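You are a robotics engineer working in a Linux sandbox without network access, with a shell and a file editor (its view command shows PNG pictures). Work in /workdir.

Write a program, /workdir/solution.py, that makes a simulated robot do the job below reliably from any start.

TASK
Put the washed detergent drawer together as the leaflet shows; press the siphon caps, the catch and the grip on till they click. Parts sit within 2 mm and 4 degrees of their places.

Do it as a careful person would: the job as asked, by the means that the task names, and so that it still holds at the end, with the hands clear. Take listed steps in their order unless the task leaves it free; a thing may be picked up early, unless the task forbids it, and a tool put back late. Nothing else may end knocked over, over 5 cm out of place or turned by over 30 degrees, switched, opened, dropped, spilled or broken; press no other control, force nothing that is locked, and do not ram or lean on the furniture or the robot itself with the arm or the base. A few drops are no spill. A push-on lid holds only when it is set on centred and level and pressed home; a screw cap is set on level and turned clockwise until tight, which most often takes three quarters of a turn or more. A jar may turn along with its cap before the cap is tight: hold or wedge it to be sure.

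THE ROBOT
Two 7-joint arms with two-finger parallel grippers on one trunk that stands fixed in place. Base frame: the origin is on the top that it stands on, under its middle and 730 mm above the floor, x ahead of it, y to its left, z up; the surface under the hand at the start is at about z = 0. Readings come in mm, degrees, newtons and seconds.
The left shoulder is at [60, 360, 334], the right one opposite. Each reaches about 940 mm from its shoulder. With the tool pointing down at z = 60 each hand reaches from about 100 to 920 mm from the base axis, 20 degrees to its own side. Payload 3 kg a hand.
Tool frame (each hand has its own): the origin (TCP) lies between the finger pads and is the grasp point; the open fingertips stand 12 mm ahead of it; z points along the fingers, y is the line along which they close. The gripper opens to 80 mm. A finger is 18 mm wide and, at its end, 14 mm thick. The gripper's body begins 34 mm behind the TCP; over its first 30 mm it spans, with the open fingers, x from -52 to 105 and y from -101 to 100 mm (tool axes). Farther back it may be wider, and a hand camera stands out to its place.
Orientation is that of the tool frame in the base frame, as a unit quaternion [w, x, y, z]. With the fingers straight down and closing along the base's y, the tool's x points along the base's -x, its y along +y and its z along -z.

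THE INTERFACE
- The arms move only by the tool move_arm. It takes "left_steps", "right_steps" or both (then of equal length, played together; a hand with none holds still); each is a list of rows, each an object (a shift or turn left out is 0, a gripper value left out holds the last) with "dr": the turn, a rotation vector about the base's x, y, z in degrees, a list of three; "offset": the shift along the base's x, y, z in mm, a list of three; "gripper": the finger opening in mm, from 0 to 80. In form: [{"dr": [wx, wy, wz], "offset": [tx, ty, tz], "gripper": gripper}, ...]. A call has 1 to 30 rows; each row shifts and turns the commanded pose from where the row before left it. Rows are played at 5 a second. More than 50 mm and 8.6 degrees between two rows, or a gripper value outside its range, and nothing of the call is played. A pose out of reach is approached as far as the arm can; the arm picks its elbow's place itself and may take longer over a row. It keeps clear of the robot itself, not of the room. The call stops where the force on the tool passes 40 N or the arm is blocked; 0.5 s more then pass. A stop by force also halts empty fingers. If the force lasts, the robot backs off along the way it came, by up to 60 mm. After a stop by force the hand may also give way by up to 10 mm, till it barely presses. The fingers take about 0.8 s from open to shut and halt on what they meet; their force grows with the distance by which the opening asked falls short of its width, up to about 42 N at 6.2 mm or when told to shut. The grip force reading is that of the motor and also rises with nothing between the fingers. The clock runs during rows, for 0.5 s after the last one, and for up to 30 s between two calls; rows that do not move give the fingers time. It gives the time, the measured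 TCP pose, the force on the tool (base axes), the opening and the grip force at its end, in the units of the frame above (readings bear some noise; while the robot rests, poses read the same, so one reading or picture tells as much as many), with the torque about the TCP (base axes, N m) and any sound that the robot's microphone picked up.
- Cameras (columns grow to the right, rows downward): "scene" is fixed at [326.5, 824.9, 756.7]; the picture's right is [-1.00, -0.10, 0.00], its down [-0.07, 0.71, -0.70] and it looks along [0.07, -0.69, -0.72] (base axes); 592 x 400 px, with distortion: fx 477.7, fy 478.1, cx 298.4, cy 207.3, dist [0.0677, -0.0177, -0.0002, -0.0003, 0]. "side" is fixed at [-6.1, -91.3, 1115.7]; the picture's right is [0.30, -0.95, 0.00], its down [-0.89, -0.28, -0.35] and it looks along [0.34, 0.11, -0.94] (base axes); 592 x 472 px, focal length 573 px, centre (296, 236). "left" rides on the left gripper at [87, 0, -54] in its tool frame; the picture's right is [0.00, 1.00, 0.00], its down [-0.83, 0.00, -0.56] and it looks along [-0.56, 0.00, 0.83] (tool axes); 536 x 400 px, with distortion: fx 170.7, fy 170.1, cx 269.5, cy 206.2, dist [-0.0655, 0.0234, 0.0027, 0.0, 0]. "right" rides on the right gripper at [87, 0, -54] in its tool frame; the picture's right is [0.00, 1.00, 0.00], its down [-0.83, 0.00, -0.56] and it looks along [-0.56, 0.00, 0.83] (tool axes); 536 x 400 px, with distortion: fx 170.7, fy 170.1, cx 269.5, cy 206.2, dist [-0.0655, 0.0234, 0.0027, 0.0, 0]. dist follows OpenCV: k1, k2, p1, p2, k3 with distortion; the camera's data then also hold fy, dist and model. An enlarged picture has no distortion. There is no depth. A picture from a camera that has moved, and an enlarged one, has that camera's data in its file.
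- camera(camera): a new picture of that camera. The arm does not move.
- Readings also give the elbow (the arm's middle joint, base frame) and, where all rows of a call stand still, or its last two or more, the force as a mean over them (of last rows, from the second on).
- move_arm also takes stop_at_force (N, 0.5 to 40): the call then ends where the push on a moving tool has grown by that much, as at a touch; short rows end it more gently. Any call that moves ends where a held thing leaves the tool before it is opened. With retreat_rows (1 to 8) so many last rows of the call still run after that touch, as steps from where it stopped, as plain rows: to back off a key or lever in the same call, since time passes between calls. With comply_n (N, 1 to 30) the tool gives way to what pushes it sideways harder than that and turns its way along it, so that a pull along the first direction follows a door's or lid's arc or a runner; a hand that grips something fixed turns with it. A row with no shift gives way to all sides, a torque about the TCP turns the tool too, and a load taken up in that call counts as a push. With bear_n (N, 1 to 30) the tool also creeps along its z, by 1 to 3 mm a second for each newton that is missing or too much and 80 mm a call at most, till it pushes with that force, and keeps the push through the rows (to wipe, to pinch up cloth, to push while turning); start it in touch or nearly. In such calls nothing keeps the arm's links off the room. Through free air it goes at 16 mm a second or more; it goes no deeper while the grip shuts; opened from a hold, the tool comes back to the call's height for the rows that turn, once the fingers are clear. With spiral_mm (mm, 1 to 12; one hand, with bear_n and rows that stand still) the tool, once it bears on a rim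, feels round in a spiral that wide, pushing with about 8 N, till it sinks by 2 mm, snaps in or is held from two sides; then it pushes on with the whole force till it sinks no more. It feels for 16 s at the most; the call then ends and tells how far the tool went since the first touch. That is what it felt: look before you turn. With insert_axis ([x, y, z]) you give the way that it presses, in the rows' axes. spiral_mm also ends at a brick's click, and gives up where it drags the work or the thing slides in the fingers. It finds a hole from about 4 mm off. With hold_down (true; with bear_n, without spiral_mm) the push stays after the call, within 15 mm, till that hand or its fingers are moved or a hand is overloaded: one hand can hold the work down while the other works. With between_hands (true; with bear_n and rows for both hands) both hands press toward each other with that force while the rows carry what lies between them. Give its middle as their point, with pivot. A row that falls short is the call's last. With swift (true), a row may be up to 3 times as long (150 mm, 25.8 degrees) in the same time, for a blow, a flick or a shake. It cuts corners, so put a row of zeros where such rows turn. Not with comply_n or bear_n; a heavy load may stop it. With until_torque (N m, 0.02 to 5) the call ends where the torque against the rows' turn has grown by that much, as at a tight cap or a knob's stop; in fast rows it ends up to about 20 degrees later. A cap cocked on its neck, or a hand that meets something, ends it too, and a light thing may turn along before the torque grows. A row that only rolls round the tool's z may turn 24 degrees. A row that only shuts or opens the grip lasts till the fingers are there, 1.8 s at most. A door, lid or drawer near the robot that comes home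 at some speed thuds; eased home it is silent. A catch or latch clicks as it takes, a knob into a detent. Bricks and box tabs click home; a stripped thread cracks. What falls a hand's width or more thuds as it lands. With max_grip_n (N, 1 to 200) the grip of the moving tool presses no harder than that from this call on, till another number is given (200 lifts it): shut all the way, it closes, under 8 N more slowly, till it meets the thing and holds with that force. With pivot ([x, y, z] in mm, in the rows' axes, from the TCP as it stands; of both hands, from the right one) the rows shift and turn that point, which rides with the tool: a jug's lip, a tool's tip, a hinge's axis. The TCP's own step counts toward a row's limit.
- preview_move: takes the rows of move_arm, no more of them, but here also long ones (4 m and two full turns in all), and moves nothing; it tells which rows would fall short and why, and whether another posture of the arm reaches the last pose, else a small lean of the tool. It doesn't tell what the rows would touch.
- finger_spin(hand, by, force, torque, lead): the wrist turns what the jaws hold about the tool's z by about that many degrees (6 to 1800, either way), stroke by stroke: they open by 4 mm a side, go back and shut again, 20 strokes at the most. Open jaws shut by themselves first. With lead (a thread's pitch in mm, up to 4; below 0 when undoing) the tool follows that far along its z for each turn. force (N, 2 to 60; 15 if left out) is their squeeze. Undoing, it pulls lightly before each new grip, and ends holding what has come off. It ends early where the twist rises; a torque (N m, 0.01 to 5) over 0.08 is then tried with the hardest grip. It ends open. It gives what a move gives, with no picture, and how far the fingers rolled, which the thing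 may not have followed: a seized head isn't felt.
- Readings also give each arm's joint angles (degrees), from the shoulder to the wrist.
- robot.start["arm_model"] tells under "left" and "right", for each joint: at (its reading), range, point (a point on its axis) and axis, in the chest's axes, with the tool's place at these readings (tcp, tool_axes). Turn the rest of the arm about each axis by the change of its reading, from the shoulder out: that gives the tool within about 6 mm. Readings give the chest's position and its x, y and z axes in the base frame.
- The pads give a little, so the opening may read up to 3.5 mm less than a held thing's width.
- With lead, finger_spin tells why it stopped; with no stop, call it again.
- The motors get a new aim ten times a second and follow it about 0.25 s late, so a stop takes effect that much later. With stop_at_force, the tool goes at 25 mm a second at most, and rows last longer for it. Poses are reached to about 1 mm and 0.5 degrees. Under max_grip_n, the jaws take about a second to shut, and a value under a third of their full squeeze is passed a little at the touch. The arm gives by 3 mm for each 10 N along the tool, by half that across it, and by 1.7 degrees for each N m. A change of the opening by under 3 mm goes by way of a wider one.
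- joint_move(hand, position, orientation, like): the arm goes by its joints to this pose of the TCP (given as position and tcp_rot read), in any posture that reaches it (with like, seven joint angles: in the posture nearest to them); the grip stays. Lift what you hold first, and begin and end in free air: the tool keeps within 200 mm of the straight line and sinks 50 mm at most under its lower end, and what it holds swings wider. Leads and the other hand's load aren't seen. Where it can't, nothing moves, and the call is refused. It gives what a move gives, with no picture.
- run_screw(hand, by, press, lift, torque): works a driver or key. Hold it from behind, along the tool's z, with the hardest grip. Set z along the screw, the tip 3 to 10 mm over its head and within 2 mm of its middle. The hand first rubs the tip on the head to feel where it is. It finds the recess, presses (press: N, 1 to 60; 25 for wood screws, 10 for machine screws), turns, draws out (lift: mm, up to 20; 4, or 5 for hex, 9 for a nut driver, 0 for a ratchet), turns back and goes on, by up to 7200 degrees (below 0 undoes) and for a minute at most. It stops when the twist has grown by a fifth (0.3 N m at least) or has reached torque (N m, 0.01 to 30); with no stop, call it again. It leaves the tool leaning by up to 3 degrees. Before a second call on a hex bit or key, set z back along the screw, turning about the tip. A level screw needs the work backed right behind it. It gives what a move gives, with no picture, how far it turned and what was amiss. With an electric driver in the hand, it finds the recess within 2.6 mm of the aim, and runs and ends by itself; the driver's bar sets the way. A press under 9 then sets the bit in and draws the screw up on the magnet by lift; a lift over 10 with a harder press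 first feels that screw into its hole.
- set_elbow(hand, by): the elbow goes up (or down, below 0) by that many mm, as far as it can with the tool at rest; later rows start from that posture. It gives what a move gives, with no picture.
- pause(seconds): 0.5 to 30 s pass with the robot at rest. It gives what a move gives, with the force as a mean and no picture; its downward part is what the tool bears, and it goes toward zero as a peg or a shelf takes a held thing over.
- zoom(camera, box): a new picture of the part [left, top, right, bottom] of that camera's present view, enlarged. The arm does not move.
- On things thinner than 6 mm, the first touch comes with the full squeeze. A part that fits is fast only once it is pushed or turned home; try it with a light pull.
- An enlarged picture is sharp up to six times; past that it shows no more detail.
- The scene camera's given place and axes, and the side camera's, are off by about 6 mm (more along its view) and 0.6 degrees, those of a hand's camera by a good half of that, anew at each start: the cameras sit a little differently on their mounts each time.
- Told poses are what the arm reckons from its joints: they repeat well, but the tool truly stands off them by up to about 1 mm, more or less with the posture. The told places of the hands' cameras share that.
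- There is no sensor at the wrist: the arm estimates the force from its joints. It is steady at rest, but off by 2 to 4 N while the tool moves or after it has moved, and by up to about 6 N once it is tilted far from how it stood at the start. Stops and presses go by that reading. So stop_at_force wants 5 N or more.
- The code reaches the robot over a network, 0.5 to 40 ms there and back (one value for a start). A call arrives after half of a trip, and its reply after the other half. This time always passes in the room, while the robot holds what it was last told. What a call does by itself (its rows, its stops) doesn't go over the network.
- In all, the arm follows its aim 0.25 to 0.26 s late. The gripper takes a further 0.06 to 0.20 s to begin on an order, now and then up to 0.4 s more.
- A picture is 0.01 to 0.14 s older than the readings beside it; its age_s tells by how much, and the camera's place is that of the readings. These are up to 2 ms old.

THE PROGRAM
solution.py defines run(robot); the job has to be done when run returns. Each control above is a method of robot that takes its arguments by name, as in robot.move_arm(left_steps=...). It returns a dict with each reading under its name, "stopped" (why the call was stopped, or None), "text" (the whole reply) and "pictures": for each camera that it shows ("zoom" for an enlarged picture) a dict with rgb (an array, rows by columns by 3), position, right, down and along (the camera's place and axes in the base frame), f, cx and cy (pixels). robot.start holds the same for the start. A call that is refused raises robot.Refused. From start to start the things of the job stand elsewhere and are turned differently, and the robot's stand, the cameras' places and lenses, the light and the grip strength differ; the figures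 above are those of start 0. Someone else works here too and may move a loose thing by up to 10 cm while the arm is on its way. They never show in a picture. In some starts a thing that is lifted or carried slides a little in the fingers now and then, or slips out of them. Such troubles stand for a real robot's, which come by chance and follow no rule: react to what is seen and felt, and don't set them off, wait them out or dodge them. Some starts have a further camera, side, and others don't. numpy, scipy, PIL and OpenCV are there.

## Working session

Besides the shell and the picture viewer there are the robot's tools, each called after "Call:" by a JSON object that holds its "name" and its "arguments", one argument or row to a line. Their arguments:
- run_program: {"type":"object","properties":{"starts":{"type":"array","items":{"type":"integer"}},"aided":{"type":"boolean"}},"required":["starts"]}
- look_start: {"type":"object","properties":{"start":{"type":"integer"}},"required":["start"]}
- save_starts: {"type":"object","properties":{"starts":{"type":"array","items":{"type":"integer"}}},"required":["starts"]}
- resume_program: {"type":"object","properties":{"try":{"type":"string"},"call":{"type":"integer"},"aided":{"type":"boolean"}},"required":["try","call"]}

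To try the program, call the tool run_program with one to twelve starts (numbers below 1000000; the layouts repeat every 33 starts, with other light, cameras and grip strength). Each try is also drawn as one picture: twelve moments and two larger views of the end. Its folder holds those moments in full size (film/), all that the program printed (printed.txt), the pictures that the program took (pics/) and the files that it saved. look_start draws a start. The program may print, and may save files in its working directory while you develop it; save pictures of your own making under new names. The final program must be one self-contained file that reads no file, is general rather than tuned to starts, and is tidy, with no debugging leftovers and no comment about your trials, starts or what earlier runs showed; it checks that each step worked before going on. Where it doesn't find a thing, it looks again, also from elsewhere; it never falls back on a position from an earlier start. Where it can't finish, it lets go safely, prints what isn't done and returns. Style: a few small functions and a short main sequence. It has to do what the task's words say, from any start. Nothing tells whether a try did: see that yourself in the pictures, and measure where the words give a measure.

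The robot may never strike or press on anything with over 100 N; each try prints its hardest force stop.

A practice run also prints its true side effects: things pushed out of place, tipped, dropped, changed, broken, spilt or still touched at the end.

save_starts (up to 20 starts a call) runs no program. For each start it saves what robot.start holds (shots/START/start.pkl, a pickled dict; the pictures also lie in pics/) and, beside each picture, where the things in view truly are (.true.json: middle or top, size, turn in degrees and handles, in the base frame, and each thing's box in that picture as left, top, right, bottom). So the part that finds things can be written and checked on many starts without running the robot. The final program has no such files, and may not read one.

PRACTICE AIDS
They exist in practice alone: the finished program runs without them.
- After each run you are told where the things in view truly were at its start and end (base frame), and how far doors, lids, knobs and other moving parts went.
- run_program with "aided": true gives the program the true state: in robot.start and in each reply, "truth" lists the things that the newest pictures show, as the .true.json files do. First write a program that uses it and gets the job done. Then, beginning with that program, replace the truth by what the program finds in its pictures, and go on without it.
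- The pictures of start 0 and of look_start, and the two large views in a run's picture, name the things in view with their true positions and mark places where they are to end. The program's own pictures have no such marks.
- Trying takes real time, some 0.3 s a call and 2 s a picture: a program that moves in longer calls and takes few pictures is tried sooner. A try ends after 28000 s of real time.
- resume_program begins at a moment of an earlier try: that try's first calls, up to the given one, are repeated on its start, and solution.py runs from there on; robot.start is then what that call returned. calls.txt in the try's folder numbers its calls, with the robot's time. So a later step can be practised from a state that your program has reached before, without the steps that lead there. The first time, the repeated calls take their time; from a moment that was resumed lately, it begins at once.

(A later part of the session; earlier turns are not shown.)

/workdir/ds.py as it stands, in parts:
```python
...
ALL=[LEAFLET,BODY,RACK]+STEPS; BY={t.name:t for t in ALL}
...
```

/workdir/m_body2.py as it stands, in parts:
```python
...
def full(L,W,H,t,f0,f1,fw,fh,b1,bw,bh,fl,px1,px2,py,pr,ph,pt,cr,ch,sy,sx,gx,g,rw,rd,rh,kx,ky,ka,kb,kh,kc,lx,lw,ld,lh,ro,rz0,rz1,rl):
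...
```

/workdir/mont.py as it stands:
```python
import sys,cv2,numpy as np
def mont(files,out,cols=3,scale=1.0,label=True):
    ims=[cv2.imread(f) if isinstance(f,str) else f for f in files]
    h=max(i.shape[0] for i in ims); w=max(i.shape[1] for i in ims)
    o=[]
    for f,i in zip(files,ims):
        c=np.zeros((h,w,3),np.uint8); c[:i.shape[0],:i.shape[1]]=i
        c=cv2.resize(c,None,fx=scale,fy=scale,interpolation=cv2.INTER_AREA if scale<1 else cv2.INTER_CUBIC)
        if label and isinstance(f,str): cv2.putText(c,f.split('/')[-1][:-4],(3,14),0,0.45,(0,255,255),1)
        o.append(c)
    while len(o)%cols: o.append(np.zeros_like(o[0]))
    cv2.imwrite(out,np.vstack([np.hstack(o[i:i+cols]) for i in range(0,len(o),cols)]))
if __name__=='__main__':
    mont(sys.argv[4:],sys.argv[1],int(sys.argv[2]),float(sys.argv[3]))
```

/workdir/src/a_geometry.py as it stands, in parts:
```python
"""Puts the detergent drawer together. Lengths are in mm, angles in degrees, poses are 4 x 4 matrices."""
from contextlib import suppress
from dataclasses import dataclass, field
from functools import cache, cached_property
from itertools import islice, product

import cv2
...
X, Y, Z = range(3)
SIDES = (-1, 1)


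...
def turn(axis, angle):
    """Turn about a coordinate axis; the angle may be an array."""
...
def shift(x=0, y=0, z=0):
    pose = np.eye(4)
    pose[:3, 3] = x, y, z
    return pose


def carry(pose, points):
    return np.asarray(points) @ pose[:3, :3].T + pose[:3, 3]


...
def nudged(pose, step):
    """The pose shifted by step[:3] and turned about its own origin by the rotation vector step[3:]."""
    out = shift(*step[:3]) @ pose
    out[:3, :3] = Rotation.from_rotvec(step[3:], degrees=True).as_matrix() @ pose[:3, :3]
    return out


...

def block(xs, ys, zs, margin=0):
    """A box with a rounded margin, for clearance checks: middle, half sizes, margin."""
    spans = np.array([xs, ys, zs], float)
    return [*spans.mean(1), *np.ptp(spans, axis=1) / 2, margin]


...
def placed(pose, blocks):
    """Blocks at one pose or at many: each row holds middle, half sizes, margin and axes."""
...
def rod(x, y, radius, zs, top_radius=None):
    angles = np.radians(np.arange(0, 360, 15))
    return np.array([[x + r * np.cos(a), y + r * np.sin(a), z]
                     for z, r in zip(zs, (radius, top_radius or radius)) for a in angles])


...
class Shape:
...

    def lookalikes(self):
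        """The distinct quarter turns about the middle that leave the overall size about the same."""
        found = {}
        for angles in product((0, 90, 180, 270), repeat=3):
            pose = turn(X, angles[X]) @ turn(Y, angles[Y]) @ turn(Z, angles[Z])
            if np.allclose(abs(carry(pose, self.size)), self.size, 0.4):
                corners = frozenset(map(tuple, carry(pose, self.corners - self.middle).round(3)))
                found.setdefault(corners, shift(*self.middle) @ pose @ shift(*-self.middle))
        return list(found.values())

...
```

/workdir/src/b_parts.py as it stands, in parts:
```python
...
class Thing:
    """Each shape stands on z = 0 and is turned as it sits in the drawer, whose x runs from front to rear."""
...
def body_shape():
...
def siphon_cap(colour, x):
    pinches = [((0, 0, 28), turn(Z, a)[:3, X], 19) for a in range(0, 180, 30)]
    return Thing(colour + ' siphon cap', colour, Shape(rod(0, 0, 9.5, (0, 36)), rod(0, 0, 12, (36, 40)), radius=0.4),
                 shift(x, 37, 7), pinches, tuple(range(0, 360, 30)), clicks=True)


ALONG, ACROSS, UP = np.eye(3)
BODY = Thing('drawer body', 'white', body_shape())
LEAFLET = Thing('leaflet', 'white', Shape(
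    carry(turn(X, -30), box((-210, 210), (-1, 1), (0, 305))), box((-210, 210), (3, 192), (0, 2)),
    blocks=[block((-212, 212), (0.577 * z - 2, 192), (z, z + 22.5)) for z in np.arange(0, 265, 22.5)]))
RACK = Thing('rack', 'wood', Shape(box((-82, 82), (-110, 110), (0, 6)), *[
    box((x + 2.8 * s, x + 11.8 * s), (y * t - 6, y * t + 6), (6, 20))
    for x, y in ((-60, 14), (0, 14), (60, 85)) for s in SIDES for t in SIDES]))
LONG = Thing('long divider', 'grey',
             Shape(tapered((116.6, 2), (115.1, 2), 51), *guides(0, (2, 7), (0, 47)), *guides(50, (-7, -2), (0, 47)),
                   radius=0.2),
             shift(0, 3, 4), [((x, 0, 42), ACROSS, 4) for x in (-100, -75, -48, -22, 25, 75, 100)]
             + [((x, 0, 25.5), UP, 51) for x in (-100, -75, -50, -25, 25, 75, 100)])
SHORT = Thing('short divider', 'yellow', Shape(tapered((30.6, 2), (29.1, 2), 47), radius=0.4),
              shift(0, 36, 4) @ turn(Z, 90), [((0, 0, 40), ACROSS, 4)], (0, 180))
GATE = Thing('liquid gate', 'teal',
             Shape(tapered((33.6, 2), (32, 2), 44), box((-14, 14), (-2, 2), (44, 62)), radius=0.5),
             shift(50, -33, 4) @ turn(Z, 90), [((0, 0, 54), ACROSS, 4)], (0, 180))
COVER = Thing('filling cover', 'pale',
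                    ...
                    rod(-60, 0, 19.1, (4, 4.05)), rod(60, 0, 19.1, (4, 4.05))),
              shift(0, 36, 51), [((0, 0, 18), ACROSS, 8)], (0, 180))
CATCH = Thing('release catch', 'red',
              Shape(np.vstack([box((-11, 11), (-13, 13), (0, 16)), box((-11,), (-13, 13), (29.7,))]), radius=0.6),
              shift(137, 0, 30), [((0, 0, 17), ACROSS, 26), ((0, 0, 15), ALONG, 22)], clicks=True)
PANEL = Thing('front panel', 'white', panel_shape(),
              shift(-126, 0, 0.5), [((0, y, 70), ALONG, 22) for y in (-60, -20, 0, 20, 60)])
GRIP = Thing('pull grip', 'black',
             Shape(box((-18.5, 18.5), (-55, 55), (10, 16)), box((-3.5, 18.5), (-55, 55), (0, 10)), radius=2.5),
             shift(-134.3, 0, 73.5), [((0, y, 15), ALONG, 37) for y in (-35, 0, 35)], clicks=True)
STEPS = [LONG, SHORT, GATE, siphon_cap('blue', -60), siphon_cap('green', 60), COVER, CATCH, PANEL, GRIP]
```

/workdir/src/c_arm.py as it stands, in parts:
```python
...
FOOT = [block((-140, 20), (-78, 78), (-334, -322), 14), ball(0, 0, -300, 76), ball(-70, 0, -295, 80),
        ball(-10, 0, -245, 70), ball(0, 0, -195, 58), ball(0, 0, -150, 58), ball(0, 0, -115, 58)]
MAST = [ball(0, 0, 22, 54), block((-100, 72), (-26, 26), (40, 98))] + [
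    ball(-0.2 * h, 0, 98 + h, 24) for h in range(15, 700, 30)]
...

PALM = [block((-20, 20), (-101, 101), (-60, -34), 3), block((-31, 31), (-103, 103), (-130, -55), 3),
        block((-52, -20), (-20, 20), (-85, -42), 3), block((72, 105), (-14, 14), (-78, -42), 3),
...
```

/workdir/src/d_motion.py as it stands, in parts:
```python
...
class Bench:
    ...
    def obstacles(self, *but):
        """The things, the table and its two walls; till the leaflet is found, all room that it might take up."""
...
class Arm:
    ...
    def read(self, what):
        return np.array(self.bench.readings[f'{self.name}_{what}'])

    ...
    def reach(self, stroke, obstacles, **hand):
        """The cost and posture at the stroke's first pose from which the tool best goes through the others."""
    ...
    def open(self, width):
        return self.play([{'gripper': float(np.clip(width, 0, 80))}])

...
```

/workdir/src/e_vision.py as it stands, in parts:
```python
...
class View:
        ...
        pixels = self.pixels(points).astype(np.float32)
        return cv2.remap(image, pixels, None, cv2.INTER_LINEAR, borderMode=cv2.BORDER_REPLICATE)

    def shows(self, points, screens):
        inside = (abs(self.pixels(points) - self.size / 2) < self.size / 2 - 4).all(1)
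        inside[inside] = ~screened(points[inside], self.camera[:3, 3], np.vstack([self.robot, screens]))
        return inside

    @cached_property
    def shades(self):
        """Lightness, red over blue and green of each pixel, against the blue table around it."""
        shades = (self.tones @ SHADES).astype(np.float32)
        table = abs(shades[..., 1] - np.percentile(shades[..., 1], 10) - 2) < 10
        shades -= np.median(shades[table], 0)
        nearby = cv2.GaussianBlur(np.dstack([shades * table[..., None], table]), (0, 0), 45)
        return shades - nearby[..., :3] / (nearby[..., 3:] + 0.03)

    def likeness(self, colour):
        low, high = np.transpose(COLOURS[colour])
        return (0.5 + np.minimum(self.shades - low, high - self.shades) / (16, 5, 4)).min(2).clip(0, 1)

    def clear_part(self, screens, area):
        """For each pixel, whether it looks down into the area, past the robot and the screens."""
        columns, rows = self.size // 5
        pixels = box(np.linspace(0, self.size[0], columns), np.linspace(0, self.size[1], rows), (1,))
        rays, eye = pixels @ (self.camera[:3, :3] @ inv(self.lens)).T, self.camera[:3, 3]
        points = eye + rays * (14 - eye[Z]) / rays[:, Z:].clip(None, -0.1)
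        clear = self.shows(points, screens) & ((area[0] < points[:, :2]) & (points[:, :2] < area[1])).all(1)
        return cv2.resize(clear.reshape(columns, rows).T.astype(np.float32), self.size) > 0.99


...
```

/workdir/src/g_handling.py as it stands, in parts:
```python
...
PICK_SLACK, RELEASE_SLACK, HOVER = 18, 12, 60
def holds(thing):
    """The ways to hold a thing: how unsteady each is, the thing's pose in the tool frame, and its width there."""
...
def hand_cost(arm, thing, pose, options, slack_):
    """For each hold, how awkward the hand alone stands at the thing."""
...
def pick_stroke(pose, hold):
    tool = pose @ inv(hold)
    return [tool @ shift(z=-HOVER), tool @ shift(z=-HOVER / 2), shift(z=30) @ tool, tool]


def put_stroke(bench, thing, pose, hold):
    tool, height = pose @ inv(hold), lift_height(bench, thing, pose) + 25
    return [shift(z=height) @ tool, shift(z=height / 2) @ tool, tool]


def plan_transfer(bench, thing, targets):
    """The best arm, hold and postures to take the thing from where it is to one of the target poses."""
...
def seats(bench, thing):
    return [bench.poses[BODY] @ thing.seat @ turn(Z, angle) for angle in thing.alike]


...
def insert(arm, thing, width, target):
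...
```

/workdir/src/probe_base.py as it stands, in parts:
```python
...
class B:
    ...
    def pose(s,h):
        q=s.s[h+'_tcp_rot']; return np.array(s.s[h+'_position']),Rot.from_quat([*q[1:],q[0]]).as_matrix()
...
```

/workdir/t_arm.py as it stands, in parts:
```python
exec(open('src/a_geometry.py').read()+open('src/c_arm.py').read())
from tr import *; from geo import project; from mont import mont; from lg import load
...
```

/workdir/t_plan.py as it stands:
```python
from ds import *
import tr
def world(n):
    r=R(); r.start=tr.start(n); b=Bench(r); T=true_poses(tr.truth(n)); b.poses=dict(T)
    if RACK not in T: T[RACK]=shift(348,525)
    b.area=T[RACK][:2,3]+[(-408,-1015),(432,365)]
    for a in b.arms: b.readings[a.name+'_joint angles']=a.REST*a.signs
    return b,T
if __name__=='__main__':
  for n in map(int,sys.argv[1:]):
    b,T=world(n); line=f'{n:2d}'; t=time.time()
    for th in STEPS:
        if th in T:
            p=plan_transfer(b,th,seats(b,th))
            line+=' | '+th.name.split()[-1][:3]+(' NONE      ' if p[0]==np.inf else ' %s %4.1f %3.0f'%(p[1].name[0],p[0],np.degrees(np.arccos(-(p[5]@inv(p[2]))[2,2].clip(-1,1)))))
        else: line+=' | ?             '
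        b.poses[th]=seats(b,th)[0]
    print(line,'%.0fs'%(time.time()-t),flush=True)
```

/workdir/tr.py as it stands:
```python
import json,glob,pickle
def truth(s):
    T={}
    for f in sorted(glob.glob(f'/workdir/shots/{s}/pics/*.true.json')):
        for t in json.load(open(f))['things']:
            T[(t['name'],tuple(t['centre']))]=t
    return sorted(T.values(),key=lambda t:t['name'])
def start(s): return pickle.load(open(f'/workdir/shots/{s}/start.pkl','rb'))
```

```bash
cd /workdir && sed -e 's/[a-z]* joints allow.*\]//' runs/009_start47/log.txt | awk '$1>=315' | cut -c1-200 | grep -v '^ *[0-9]* *[0-9]* [<>] \(locate\|inspect\|plan\)' | head -90; grep -h "truth filling" runs/009_start40/log.txt runs/009_start47/log.txt | tail -32
```

```text
 315   490    truth short divider (422.0, 9.0, 27.0) -173.0 0
 315   490    truth liquid gate (352.0, 12.0, 6.0) -175.0 90
 315   490    truth filling cover (422.0, 9.0, 64.0) -83.0 4
 315   490    truth front panel (370.0, 131.0, 46.0) -83.0 1
 315   490    truth siphon cap (415.0, 69.0, 27.0) -48.0 0
 315   490    insert r move_ 28 [  0.1  -0.2 -61.7] {'stop_at_force': 10} -> [349.0, 128.0, 76.5] F [1.0, 0.0, 2.1] w 21.7  stopped in row 27 (right hand): the force on the tool changed by as much as 
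 316   496    truth filling cover (421.0, 9.0, 62.0) -83.0 0
 316   496    truth front panel (370.0, 131.0, 42.0) -83.0 1
 316   496    insert r move_ 12 [  0.   0. -12.] {'stop_at_force': 25} -> [349.3, 128.3, 72.2] F [0.6, -1.7, 1.7] w 21.7  stopped in row 11 (right hand): the force on the tool changed by as much as wa
 317   498    truth detergent drawer body (387.0, -10.0, 28.0) -83.0 0
 317   498    truth long divider (389.0, 4.0, 30.0) -83.0 0
 317   498    truth front panel (370.0, 130.0, 42.0) -83.0 1
 317   498    truth siphon cap (415.0, 68.0, 27.0) -48.0 0
 317   498    truth release catch (403.0, -132.0, 45.0) -83.0 0
 317   498    insert r move_ 1 [0 0 0]  -> [348.9, 127.7, 71.8] F [0.6, -1.1, 1.2] w 33.8 
 318   499    insert r move_ 4 [-0.6 -0.  60. ]  -> [348.1, 127.9, 131.6] F [0.1, -2.0, 0.7] w 33.8 
 319   500    insert r move_ 1 [0 0 0]  -> [348.2, 128.0, 131.7] F [-0.5, -1.0, 1.7] w 79.8 
 319   502 < insert right front panel cpu 1 
 319   502 > check right front panel
 320   502    go r joint    -> [464.6, -6.3, 167.5] F [0.0, -0.8, -0.1] w 79.8 
 321   504    fit 97 view 95 drawer body match 0.47 moved [ 0.2 -0.7 -0.2  0.   0.2 -0.1] [386.8   5.   -0.1] yaw -82.7 tilt 0.2
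 322   504    fit 98 view 96 front panel match 0.36 moved [-0.1  0.   1.9 -0.5 -0.2 -0. ] [370.7 130.    2.6] yaw -82.7 tilt 0.4
 323   504    go r joint    -> [365.3, -52.2, 203.2] F [-0.7, -1.3, -1.0] w 79.8 
 324   508    fit 99 view 97 drawer body match 0.50 moved [-0.6  0.1  0.  -0.   0.   0. ] [386.2   5.1  -0.1] yaw -82.7 tilt 0.2
 325   508    fit 100 view 98 front panel match 0.39 moved [-0.1  0.   1.8 -0.4 -0.2  0.1] [370.  130.1   2.4] yaw -82.6 tilt 0.4
 325   508 < check right front panel cpu 1 
 325   508 < assemble front panel cpu 4 
 325   508 > assemble pull grip
 326   508    go r joint    -> [320.9, -360.1, 659.2] F [-0.6, -1.9, 1.2] w 79.8 
 327   511    go l joint    -> [169.0, -107.2, 106.5] F [1.9, 1.1, 0.9] w 79.8 
 328   514    fit 101 view 99 pull grip match 0.41 moved [ 3.   2.1  0.9 -0.6  0.1 -0.8] [ 165.4 -144.1    1.3] yaw 79.0 tilt 0.6
 328   514    fit 102 view 99 pull grip match 0.48 moved [ 3.1  2.4  1.2 -0.6  0.1 -0.8] [ 165.5 -143.8    1.6] yaw -101.1 tilt 0.6
 328   514    fit 103 view 99 pull grip match 0.44 moved [-2.4  0.6  0.2 -0.2  0.1 -0. ] [ 163.1 -143.2    1.9] yaw -101.1 tilt 0.8
 328   514    fit 104 view 99 pull grip match 0.43 moved [ 0.   0.   0.1 -0.2  0.   0. ] [ 165.5 -143.8    1.7] yaw 78.9 tilt 0.8
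 329   514    go l joint    -> [195.6, -169.1, 107.4] F [0.9, -1.1, -1.0] w 79.8 
 330   519    fit 105 view 100 pull grip match 0.37 moved [-0.2 -4.  -0.4 -0.  -0.1  0.2] [ 165.3 -147.8    1.2] yaw -100.9 tilt 0.6
 330   519    fit 106 view 100 pull grip match 0.43 moved [-0.7 -3.7 -0.6 -0.  -0.4  0.2] [ 164.7 -147.6    1. ] yaw 79.1 tilt 0.7
 330   519    fit 107 view 99 pull grip match 0.42 moved [ 0.5  3.1  0.1 -0.4  0.1  0.1] [ 165.2 -144.4    1.1] yaw 79.2 tilt 1.1
 330   519    fit 108 view 100 pull grip match 0.44 moved [ 0.   0.  -0.   0.  -0.1 -0. ] [ 164.8 -147.5    0.9] yaw 79.1 tilt 0.7
 330   519    fit 109 view 99 pull grip match 0.43 moved [-1.6  4.   0.5 -0.3  0.2  0. ] [ 163.1 -143.5    1.5] yaw -100.9 tilt 0.9
 330   519    fit 110 view 100 pull grip match 0.38 moved [ 0.  -0.  -0.   0.  -0.1  0. ] [ 164.8 -147.6    1. ] yaw -100.9 tilt 0.7
 331   519    go l joint    -> [126.0, -141.3, 106.8] F [0.8, 1.3, -0.9] w 79.8 
 332   526    fit 111 view 101 pull grip match 0.45 moved [-1.6  1.1 -1.2  0.   0.1 -0.3] [ 163.1 -146.4   -0.2] yaw 78.8 tilt 0.6
 332   526    fit 112 view 101 pull grip match 0.37 moved [-1.7  1.1 -0.9  0.   0.3 -0.1] [ 163.1 -146.4    0. ] yaw -101.0 tilt 0.6
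 332   526    fit 113 view 99 pull grip match 0.45 moved [ 1.7  1.2  0.4 -0.7  0.2  0.3] [ 164.9 -145.2    0.2] yaw 79.1 tilt 1.3
 332   526    fit 114 view 100 pull grip match 0.46 moved [ 0.8 -0.7  0.1  0.   0.3  0.1] [ 164.  -147.2   -0.1] yaw 78.9 tilt 0.6
 332   526    fit 115 view 101 pull grip match 0.47 moved [ 0.3  0.  -0.4  0.  -0.1 -0.1] [ 163.4 -146.4   -0.6] yaw 78.7 tilt 0.6
 332   526    fit 116 view 99 pull grip match 0.41 moved [ 0.2  2.4  1.2 -0.5  0.2  0.2] [ 163.3 -144.1    1. ] yaw -101.0 tilt 1.1
 332   526    fit 117 view 100 pull grip match 0.40 moved [ 0.9 -0.9  0.2  0.   0.2  0.1] [ 164.  -147.3    0. ] yaw -101.1 tilt 0.6
 332   526    fit 118 view 101 pull grip match 0.38 moved [ 0.4  0.  -0.3  0.1  0.   0. ] [ 163.5 -146.4   -0.5] yaw -101.2 tilt 0.5
 332   526 > pick left pull grip
 333   526    go l joint    -> [162.8, -145.6, 74.9] F [1.4, 1.0, -0.9] w 79.8 
 334   532    fit 119 view 102 pull grip match 0.52 moved [ 1.  -0.  -0.3  0.1  0.3  0. ] [ 164.1 -146.5   -0.5] yaw 78.9 tilt 0.5
 335   532    pick l move_ 1 [0 0 0]  -> [162.8, -145.6, 74.9] F [0.7, 0.9, -0.1] w 54.7 
 336   533    pick l move_ 2 [  2.5   1.5 -30.3]  -> [166.1, -143.9, 43.9] F [1.7, 0.5, 0.2] w 54.7 
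 337   534    settle l move_ 2 [ -0.9  -0.5 -29.3]  -> [164.8, -144.6, 14.8] F [2.5, 1.3, 0.3] w 54.7 
 338   535    settle l move_ 1 [ 0.4  0.2 -0.2]  -> [164.8, -144.5, 15.0] F [2.2, 0.8, 0.3] w 54.7 
 339   535    settle l move_ 1 [ 0.4  0.1 -0.4]  -> [166.2, -144.8, 13.8] F [1.0, -0.3, -0.7] w 54.7 
 340   536    settle l move_ 1 [-1.   0.4  0.8]  -> [165.1, -144.3, 14.9] F [1.5, 0.5, -0.2] w 54.7 
 341   537    truth pull grip (165.0, -144.0, 8.0) 79.0 0
 341   537    pick l move_ 1 [0 0 0]  -> [165.1, -144.3, 14.9] F [0.0, 0.9, 0.9] w 36.5 
 342   538    truth pull grip (164.0, -144.0, 41.0) 79.0 0
 342   538    pick l move_ 4 [ 0.  0. 33.]  -> [164.3, -143.6, 48.1] F [2.6, -0.5, -1.8] w 36.5 
 342   540 < pick left pull grip cpu 0 
 342   540 > insert left pull grip
 343   540    truth pull grip (277.0, -89.0, 90.0) 134.0 3
 343   540    go l joint    -> [277.2, -88.7, 96.4] F [0.2, -0.3, -0.1] w 36.5 
 344   542    truth pull grip (370.0, 138.0, 121.0) -82.0 0
 344   542    go l joint    -> [369.7, 138.1, 127.8] F [1.2, -1.0, -1.6] w 36.5 
 344   545 > aim left
 345   545    fit 120 view 103 pull grip match 0.52 moved [ 0.2 -0.5 -0.4 -0.1 -0.5  0.3] [369.7 137.7 112.4] yaw -82.5 tilt 0.5
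 346   545    fit 121 view 104 drawer body match 0.61 moved [-0.9 -2.6  0.4 -0.2 -0.4 -0.4] [385.3   2.5   0.3] yaw -83.1 tilt 0.3
 346   545 < aim left cpu 0 
 347   545    truth pull grip (369.0, 137.0, 93.0) -83.0 1
 347   545    settle l move_ 2 [ -0.9  -1.7 -28.2]  -> [368.6, 136.4, 99.6] F [1.4, 0.7, 0.8] w 36.5 
 348   546    truth pull grip (369.0, 136.0, 93.0) -83.0 0
 348   546    settle l move_ 1 [ 0.2 -0.   0. ]  -> [368.4, 136.0, 99.8] F [1.3, 0.1, 0.8] w 36.5 
 349   547    truth pull grip (370.0, 137.0, 93.0) -83.0 1
 349   547    settle l move_ 1 [ 0.4  0.4 -0.2]  -> [369.5, 136.7, 99.4] F [1.1, -0.2, 1.3] w 36.5 
 350   547    truth pull grip (369.0, 137.0, 92.0) -83.0 1
 350   547    settle l move_ 1 [-0.7 -0.3  0.2]  -> [368.2, 137.1, 99.1] F [1.2, 0.0, -0.5] w 36.5 
 351   548    truth pull grip (369.0, 137.0, 91.0) -83.0 0
 351   548    insert l move_ 7 [  0.6  -0.7 -13.5] {'stop_at_force': 10} -> [368.8, 136.7, 97.8] F [2.7, 1.4, 0.9] w 36.5  stopped in row 4 (left hand): the force on the tool changed by as much as was
 352   550    truth detergent drawer body (388.0, -10.0, 28.0) -83.0 0
 352   550    truth short divider (422.0, 8.0, 27.0) -172.0 0
 352   550    truth filling cover (422.0, 9.0, 62.0) -83.0 0
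 352   550    truth front panel (371.0, 130.0, 43.0) -83.0 0
 352   550    truth pull grip (369.0, 137.0, 90.0) -83.0 2
 352   550    insert l move_ 12 [  0.   0. -12.] {'stop_at_force': 25} -> [368.6, 136.9, 96.2] F [2.6, -0.1, -0.3] w 36.5  stopped in row 11 (left hand): the force on the tool changed by as much as wa
 353   552    truth front panel (370.0, 130.0, 43.0) -83.0 0
   1     0    truth filling cover (262.0, -410.0, 11.0) -69.0 0
 203   334    truth filling cover (262.0, -410.0, 44.0) -69.0 0
 204   335    truth filling cover (480.0, -221.0, 113.0) -95.0 23
 205   337    truth filling cover (209.0, 124.0, 99.0) -122.0 0
   1     0    truth filling cover (287.0, -374.0, 11.0) -2.0 0
 247   400    truth filling cover (287.0, -375.0, 11.0) -2.0 0
 248   401    truth filling cover (287.0, -374.0, 43.0) -2.0 0
 249   402    truth filling cover (461.0, -140.0, 113.0) -48.0 2
 250   405    truth filling cover (420.0, 9.0, 99.0) -83.0 0
 253   406    truth filling cover (420.0, 10.0, 71.0) -83.0 0
 254   408    truth filling cover (420.0, 11.0, 72.0) -83.0 0
 255   409    truth filling cover (420.0, 12.0, 70.0) -83.0 1
 256   409    truth filling cover (420.0, 10.0, 71.0) -82.0 0
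 257   410    truth filling cover (421.0, 11.0, 66.0) -82.0 0
 258   412    truth filling cover (421.0, 10.0, 66.0) -82.0 0
 288   449    truth filling cover (421.0, 9.0, 66.0) -82.0 0
 315   490    truth filling cover (422.0, 9.0, 64.0) -83.0 4
 316   496    truth filling cover (421.0, 9.0, 62.0) -83.0 0
 352   550    truth filling cover (422.0, 9.0, 62.0) -83.0 0
```

```bash
cd /workdir && python3 rl.py 47 2 1 f69 f70 f72 f74
```

```text
(no output)
```

View /workdir/pics/m.png

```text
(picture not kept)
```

```bash
cd /workdir
cat > t_why.py <<'E'
from t_plan import *
for n in map(int,sys.argv[1:]):
    b,T=world(n)
    for th in STEPS:
        if th in T and th is not LONG or th is LONG and T[th][2,2]>.5:
            p=plan_transfer(b,th,seats(b,th))
            if p[0]==np.inf:
                O=holds(th); a=b.arms[0]; ob=b.obstacles(th); pose=b.poses[th]; s=seats(b,th)[0]
                c1=hand_cost(a,th,pose,O,PICK_SLACK)<np.inf; c2=hand_cost(a,th,s,O,RELEASE_SLACK)<np.inf
                out=''
                for a in b.arms:
                    P={i for i in np.nonzero(c1)[0] if a.reach(pick_stroke(pose,O[i][1]),ob,opening=O[i][2]+PICK_SLACK)[0]<np.inf}
                    Q={i for i in np.nonzero(c2)[0] if a.reach(put_stroke(b,th,s,O[i][1]),ob,opening=O[i][2]+RELEASE_SLACK)[0]<np.inf}
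                    out+=f' {a.name}: pick {len(P)} put {len(Q)}'
                print(n,th.name,pose[:2,3].round(),'->',s[:2,3].round(),'hand pick',c1.sum(),'put',c2.sum(),'both',(c1&c2).sum(),out,flush=True)
        b.poses[th]=seats(b,th)[0]
E
(python3 t_why.py 1 2 3 4 10 12 16 17 > /tmp/a.txt &  python3 t_why.py 18 19 20 21 25 26 27 29 32 > /tmp/b.txt; wait); cat /tmp/a.txt /tmp/b.txt
```

```text
1 release catch [266.  26.] -> [172. 148.] hand pick 2 put 11 both 0  left: pick 2 put 11 right: pick 2 put 9
2 long divider [463. 134.] -> [168.  69.] hand pick 4 put 40 both 0  left: pick 4 put 21 right: pick 0 put 24
3 blue siphon cap [ 564. -239.] -> [393.  33.] hand pick 2 put 4 both 0  left: pick 0 put 4 right: pick 2 put 4
3 release catch [ 449. -387.] -> [ 359. -165.] hand pick 1 put 11 both 0  left: pick 0 put 9 right: pick 1 put 11
4 blue siphon cap [ 633. -113.] -> [235. 219.] hand pick 1 put 5 both 0  left: pick 0 put 5 right: pick 0 put 5
4 front panel [ 442. -115.] -> [176. 266.] hand pick 24 put 45 both 24  left: pick 23 put 2 right: pick 24 put 10
4 pull grip [ 122. -220.] -> [173. 274.] hand pick 18 put 36 both 18  left: pick 5 put 4 right: pick 5 put 12
10 filling cover [ 515. -283.] -> [319. -64.] hand pick 0 put 10 both 0  left: pick 0 put 10 right: pick 0 put 10
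10 release catch [ 284. -443.] -> [338.  77.] hand pick 3 put 11 both 0  left: pick 0 put 11 right: pick 3 put 11
10 pull grip [189.  13.] -> [ 371. -193.] hand pick 0 put 36 both 0  left: pick 0 put 33 right: pick 0 put 34
12 release catch [ 477. -309.] -> [399. -35.] hand pick 2 put 9 both 0  left: pick 2 put 9 right: pick 2 put 9
16 pull grip [ 542. -226.] -> [372. 126.] hand pick 0 put 36 both 0  left: pick 0 put 36 right: pick 0 put 36
17 release catch [ 170. -354.] -> [437.  32.] hand pick 16 put 10 both 8  left: pick 0 put 9 right: pick 0 put 9
18 long divider [170. 341.] -> [411. 140.] hand pick 38 put 40 both 34  left: pick 2 put 40 right: pick 3 put 40
18 release catch [402. -71.] -> [394.   4.] hand pick 6 put 11 both 0  left: pick 6 put 11 right: pick 6 put 11
19 blue siphon cap [ 275. -413.] -> [120.  -3.] hand pick 71 put 5 both 5  left: pick 20 put 0 right: pick 54 put 0
20 pull grip [ 464. -238.] -> [107.  44.] hand pick 2 put 36 both 2  left: pick 0 put 2 right: pick 2 put 2
21 release catch [293.  51.] -> [141. -14.] hand pick 4 put 11 both 0  left: pick 4 put 0 right: pick 4 put 0
21 pull grip [ 201. -300.] -> [174. 256.] hand pick 18 put 36 both 18  left: pick 9 put 8 right: pick 7 put 17
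25 blue siphon cap [ 264. -274.] -> [169.  -3.] hand pick 58 put 5 both 5  left: pick 45 put 0 right: pick 44 put 0
25 pull grip [438.  38.] -> [ 86. -14.] hand pick 3 put 36 both 3  left: pick 3 put 0 right: pick 3 put 0
26 release catch [270.  72.] -> [148. 186.] hand pick 2 put 11 both 0  left: pick 2 put 4 right: pick 2 put 4
27 pull grip [ 308. -129.] -> [461.  44.] hand pick 0 put 34 both 0  left: pick 0 put 34 right: pick 0 put 34
29 release catch [ 418. -260.] -> [ 338. -192.] hand pick 4 put 11 both 0  left: pick 4 put 9 right: pick 4 put 11
32 release catch [ 412. -360.] -> [ 353. -103.] hand pick 0 put 11 both 0  left: pick 0 put 11 right: pick 0 put 11
```

```bash
cd /workdir && cat > t_map.py <<'E'
from t_plan import *
COL={'white':(255,255,255),'grey':(150,150,150),'yellow':(0,220,220),'teal':(160,160,0),'blue':(255,80,0),'green':(0,200,0),'pale':(255,210,170),'red':(0,0,255),'black':(0,0,0),'wood':(40,100,160)}
def top(b,text='',s=0.42,extra=()):
    im=np.full((int(900*s),int(1200*s),3),90,np.uint8); px=lambda p:((np.column_stack([620-p[:,1],800-p[:,0]])*s)*16).astype(np.int32)
    def poly(p,c,fill=True):
        h=cv2.convexHull(px(p)); (cv2.fillConvexPoly(im,h,c,16,4) if fill else cv2.polylines(im,[h],True,c,1,16,4))
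    for bl in [placed(np.eye(4),MAST[:2])]+[placed(a.shoulder,FOOT) for a in b.arms]:
        for r in bl: poly(np.vstack([rod(*(r[:2]+np.array(q)*r[3:5]),r[6]+.1,(0,0)) for q in product(SIDES,SIDES)]),(120,110,130))
    for th,p in sorted(b.poses.items(),key=lambda o:o[0] is not RACK):
        for sd in th.shape.solids: poly(carry(p,sd),COL[th.colour],th not in(BODY,LEAFLET))
    for th,p in extra:
        for sd in th.shape.solids: poly(carry(p,sd),(255,0,255),False)
    cv2.putText(im,text,(3,16),0,.55,(0,255,255),1); return im
if __name__=='__main__': mont([top(world(n)[0],str(n)) for n in map(int,sys.argv[1:])],'pics/m.png',4)
E
python3 t_map.py 1 2 4 10 16 17 18 19 20 21 25 27
```

```text
(no output)
```

View /workdir/pics/m.png

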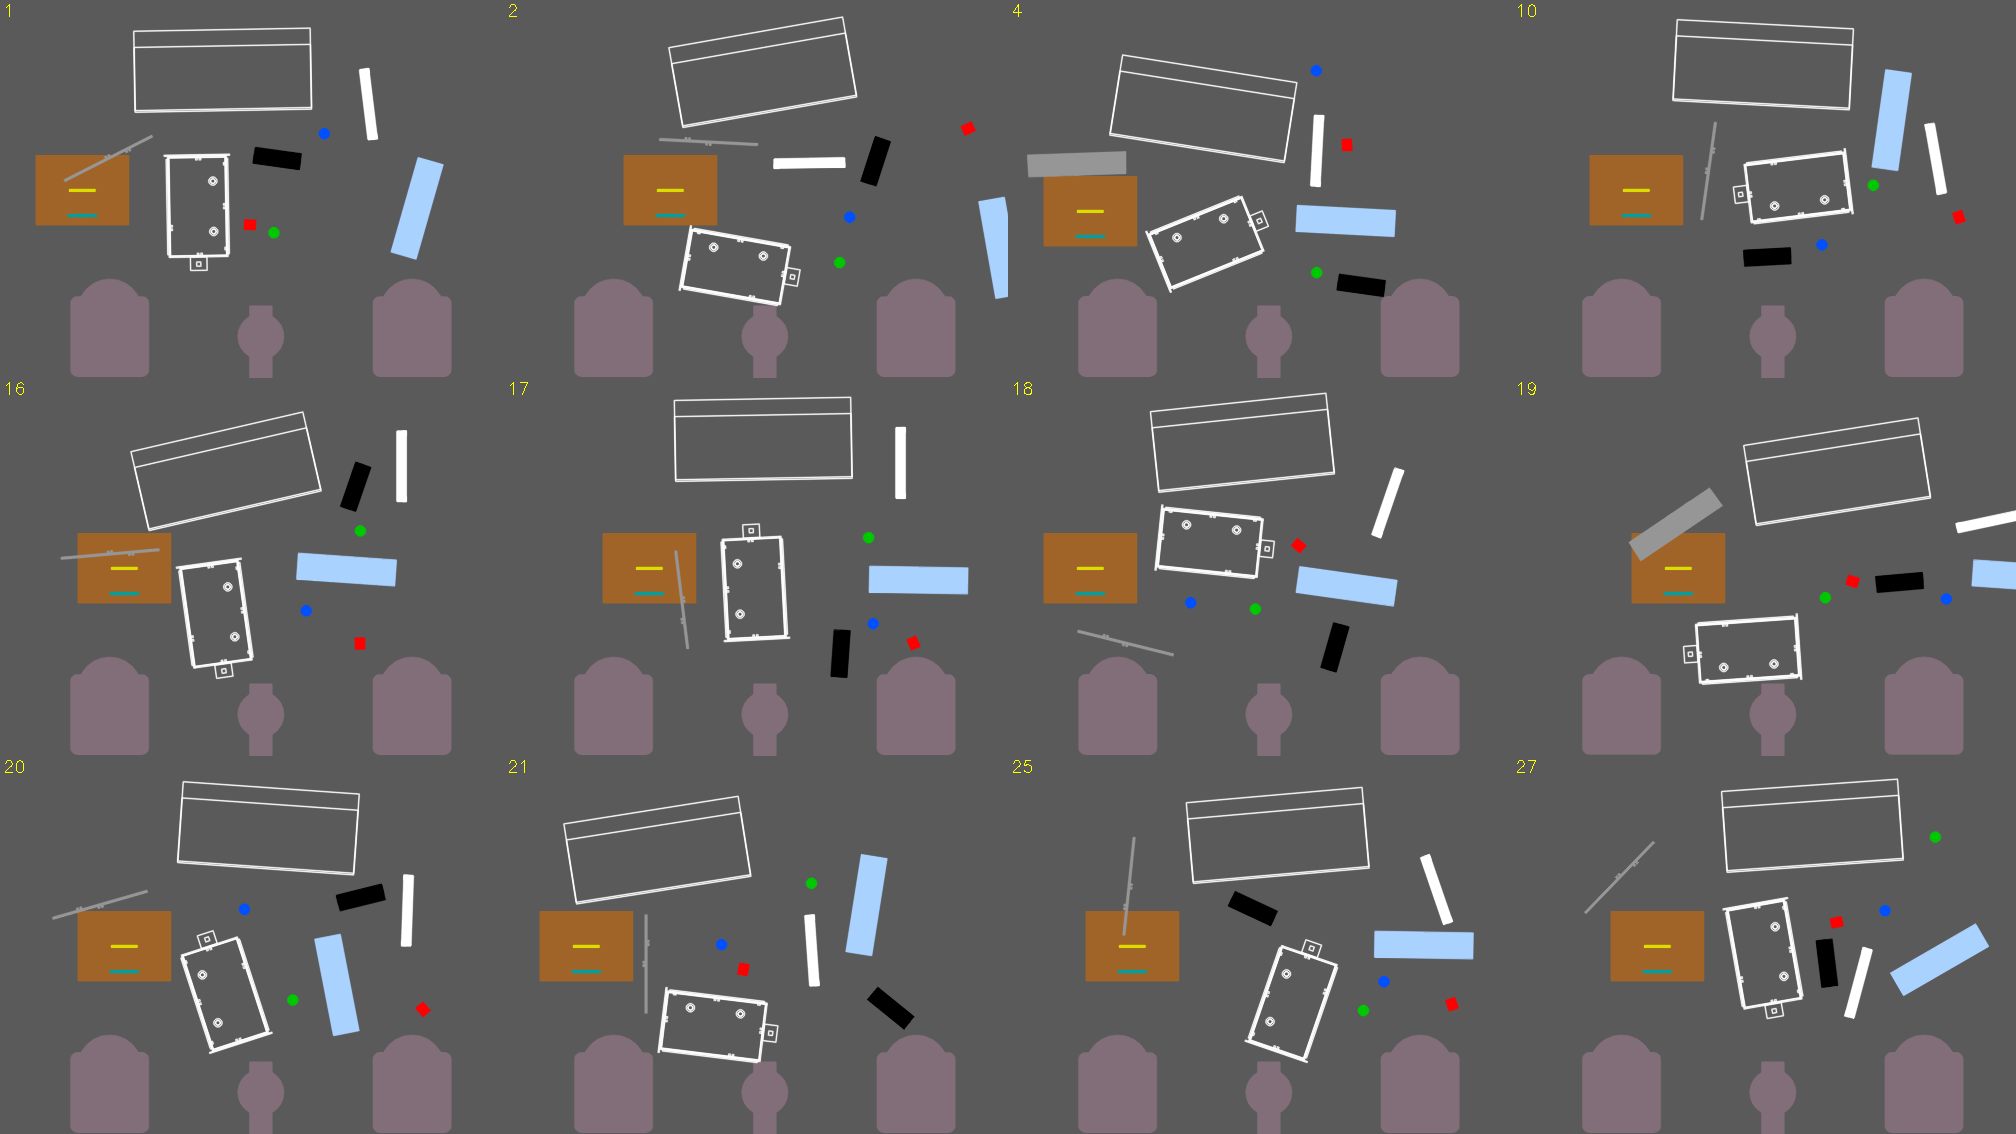

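```bash
cd /workdir && cp -r src src_old1 && python3 - <<'E'
import re
def sub(f,a,b,n=1):
    s=open(f).read(); assert a in s,(f,a); open(f,'w').write(s.replace(a,b,n))
# geometry
sub('src/a_geometry.py','from functools import cache, cached_property\nfrom itertools import islice, product\n','from functools import cache, cached_property, partial\nfrom itertools import islice, product\nfrom operator import itemgetter\n')
sub('src/a_geometry.py','from dataclasses import dataclass, field','from dataclasses import dataclass, field, replace')
sub('src/a_geometry.py','from contextlib import suppress','from contextlib import contextmanager, suppress')
sub('src/a_geometry.py','SIDES = (-1, 1)\n','ALONG, ACROSS, UP = np.eye(3)\nSIDES = (-1, 1)\nCOST = itemgetter(0)\n')
sub('src/b_parts.py','ALONG, ACROSS, UP = np.eye(3)\n','')
sub('src/a_geometry.py','''def block(xs''','''def tilt_of(pose):
    """How far the pose's z axis leans from straight up."""
    return np.degrees(np.arccos(pose[..., Z, Z].clip(-1, 1)))


def block(xs''')
sub('src/a_geometry.py','''    def lookalikes(self):''','''    @cached_property
    def undersides(self):
        """The directions that can face down while the shape lies at rest."""
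        centre = np.average([s.mean(0) for s in self.solids], 0, [ConvexHull(s).volume for s in self.solids])
        planes = np.unique(ConvexHull(self.corners).equations.round(6), axis=0)
        feet = centre - planes[:, :3] * (planes @ [*centre, 1])[:, None]
        return planes[(feet @ planes[:, :3].T + planes[:, 3]).max(1) < 1e-3, :3]

    def laid(self, pose, height=0):
        """The pose tipped about the shape's middle into the nearest rest, and set on a level at this height."""
        downs = self.undersides @ pose[:3, :3].T
        tip = Rotation.align_vectors([-UP], [downs[downs[:, Z].argmin()]])[0].as_rotvec(degrees=True)
        return self.lowered(nudged(pose @ shift(*self.middle), [0, 0, 0, *tip]) @ shift(*-self.middle), height)

    def lowered(self, pose, height=0):
        return shift(z=height - carry(pose, self.corners)[:, Z].min()) @ pose

    @cached_property
    def lookalikes(self):''')
# parts
s=open('src/b_parts.py').read()
s=s.replace("    pinches = [((0, 0, 28), turn(Z, a)[:3, X], 19) for a in range(0, 180, 30)]\n","")
s=s.replace("shift(x, 37, 7), pinches, tuple","shift(x, 37, 7), [((0, 0, z), ALONG, 19) for z in (27, 19)], tuple")
s=s.replace("BODY = Thing('drawer body', 'white', body_shape())","""BODY = Thing('drawer body', 'white', body_shape(), None,
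             [((x, 68.5 * s, 50), ACROSS, 3) for x in (-80, -30, 25, 80) for s in SIDES] + [((118.5, -35, 50), ALONG, 3)])""")
s=s.replace("[((0, 0, 40), ACROSS, 4)], (0, 180))","[((0, 0, 40), ACROSS, 4), ((0, 0, 6), ALONG, 59)], (0, 180))")
s=s.replace("[((0, 0, 54), ACROSS, 4)], (0, 180))","[((0, 0, 54), ACROSS, 4), ((0, 0, 9), ALONG, 65)], (0, 180))")
s=s.replace("[((0, 0, 18), ACROSS, 8)], (0, 180))","[((0, 0, 18), ACROSS, 8), ((95, 0, 2), ACROSS, 61)], (0, 180))")
s=s.replace("shift(-126, 0, 0.5), [((0, y, 70), ALONG, 22) for y in (-60, -20, 0, 20, 60)])","shift(-126, 0, 2), [((0, y, 68), ALONG, 22) for y in (-60, -20, 0, 20, 60)]\n              + [((0, 60 * s, 36.5), UP, 73) for s in SIDES])")
s=s.replace("shift(-134.3, 0, 73.5), [((0, y, 15), ALONG, 37) for y in (-35, 0, 35)], clicks=True)","shift(-134.3, 0, 75), [((0, y, 15.5), ALONG, 37) for y in (-46, -25, 0, 25, 46)]\n             + [((0, 46 * s, 8), UP, 16) for s in SIDES], clicks=True)")
s=s.replace("[((0, 0, 17), ACROSS, 26), ((0, 0, 15), ALONG, 22)]","[((0, 0, 16), ACROSS, 26), ((0, 0, 14), ALONG, 22)]")
open('src/b_parts.py','w').write(s)
sub('src/c_arm.py','(-60, -34), 3)','(-60, -37), 3)')
E
python3 - <<'E'
import sys; sys.path.insert(0,'/workdir')
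from ds import *
import scipy; print(scipy.__version__)
for t in ALL: print(t.name,len(t.shape.lookalikes),len(t.shape.undersides),t.shape.undersides.round(2).tolist()[:9])
E
```

```text
1.16.1
leaflet 8 5 [[-1.0, -0.0, -0.0], [0.0, -0.87, 0.5], [-0.0, 0.0, -1.0], [-0.0, 0.99, 0.15], [1.0, -0.0, -0.0]]
drawer body 4 9 [[-1.0, -0.0, -0.0], [-0.0, -0.0, -1.0], [0.0, 0.0, 1.0], [0.02, -1.0, -0.0], [0.02, 1.0, 0.0], [0.03, -0.99, -0.12], [0.03, 0.99, -0.12], [0.84, -0.54, -0.0], [1.0, 0.0, 0.0]]
rack 8 6 [[-1.0, -0.0, -0.0], [0.0, -1.0, -0.0], [-0.0, -0.0, -1.0], [-0.0, -0.0, 1.0], [-0.0, 1.0, -0.0], [1.0, 0.0, 0.0]]
long divider 4 6 [[-1.0, -0.0, -0.03], [-0.03, -1.0, -0.0], [0.0, 0.0, -1.0], [0.0, 0.0, 1.0], [0.0, 1.0, 0.0], [1.0, -0.0, -0.03]]
short divider 4 6 [[-1.0, 0.0, -0.03], [-0.0, -1.0, 0.0], [0.0, 0.0, -1.0], [0.0, 0.0, 1.0], [0.0, 1.0, -0.0], [1.0, 0.0, -0.03]]
liquid gate 4 8 [[-1.0, 0.0, -0.04], [-0.68, -0.0, 0.74], [-0.0, -1.0, 0.0], [0.0, 0.0, -1.0], [-0.0, -0.0, 1.0], [-0.0, 1.0, 0.0], [0.68, -0.0, 0.74], [1.0, -0.0, -0.04]]
blue siphon cap 2 26 [[-0.99, -0.13, -0.07], [-0.99, 0.13, -0.07], [-0.92, -0.38, -0.07], [-0.92, 0.38, -0.07], [-0.79, -0.61, -0.07], [-0.79, 0.61, -0.07], [-0.61, -0.79, -0.07], [-0.61, 0.79, -0.07], [-0.38, -0.92, -0.07]]
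green siphon cap 2 26 [[-0.99, -0.13, -0.07], [-0.99, 0.13, -0.07], [-0.92, -0.38, -0.07], [-0.92, 0.38, -0.07], [-0.79, -0.61, -0.07], [-0.79, 0.61, -0.07], [-0.61, -0.79, -0.07], [-0.61, 0.79, -0.07], [-0.38, -0.92, -0.07]]
filling cover 2 4 [[0.0, -0.56, 0.83], [0.0, 0.0, -1.0], [0.0, 0.0, 1.0], [-0.0, 0.56, 0.83]]
release catch 24 6 [[-1.0, -0.0, -0.0], [0.0, -1.0, 0.0], [-0.0, -0.0, -1.0], [0.0, 1.0, -0.0], [0.53, -0.0, 0.85], [1.0, -0.0, -0.0]]
front panel 4 6 [[-1.0, 0.0, 0.0], [0.0, -1.0, 0.0], [0.0, 0.0, -1.0], [-0.0, -0.0, 1.0], [0.0, 1.0, -0.0], [1.0, -0.0, -0.0]]
pull grip 4 5 [[-0.0, -1.0, 0.0], [0.0, 0.0, -1.0], [0.0, 0.0, 1.0], [0.0, 1.0, 0.0], [1.0, 0.0, 0.0]]
```

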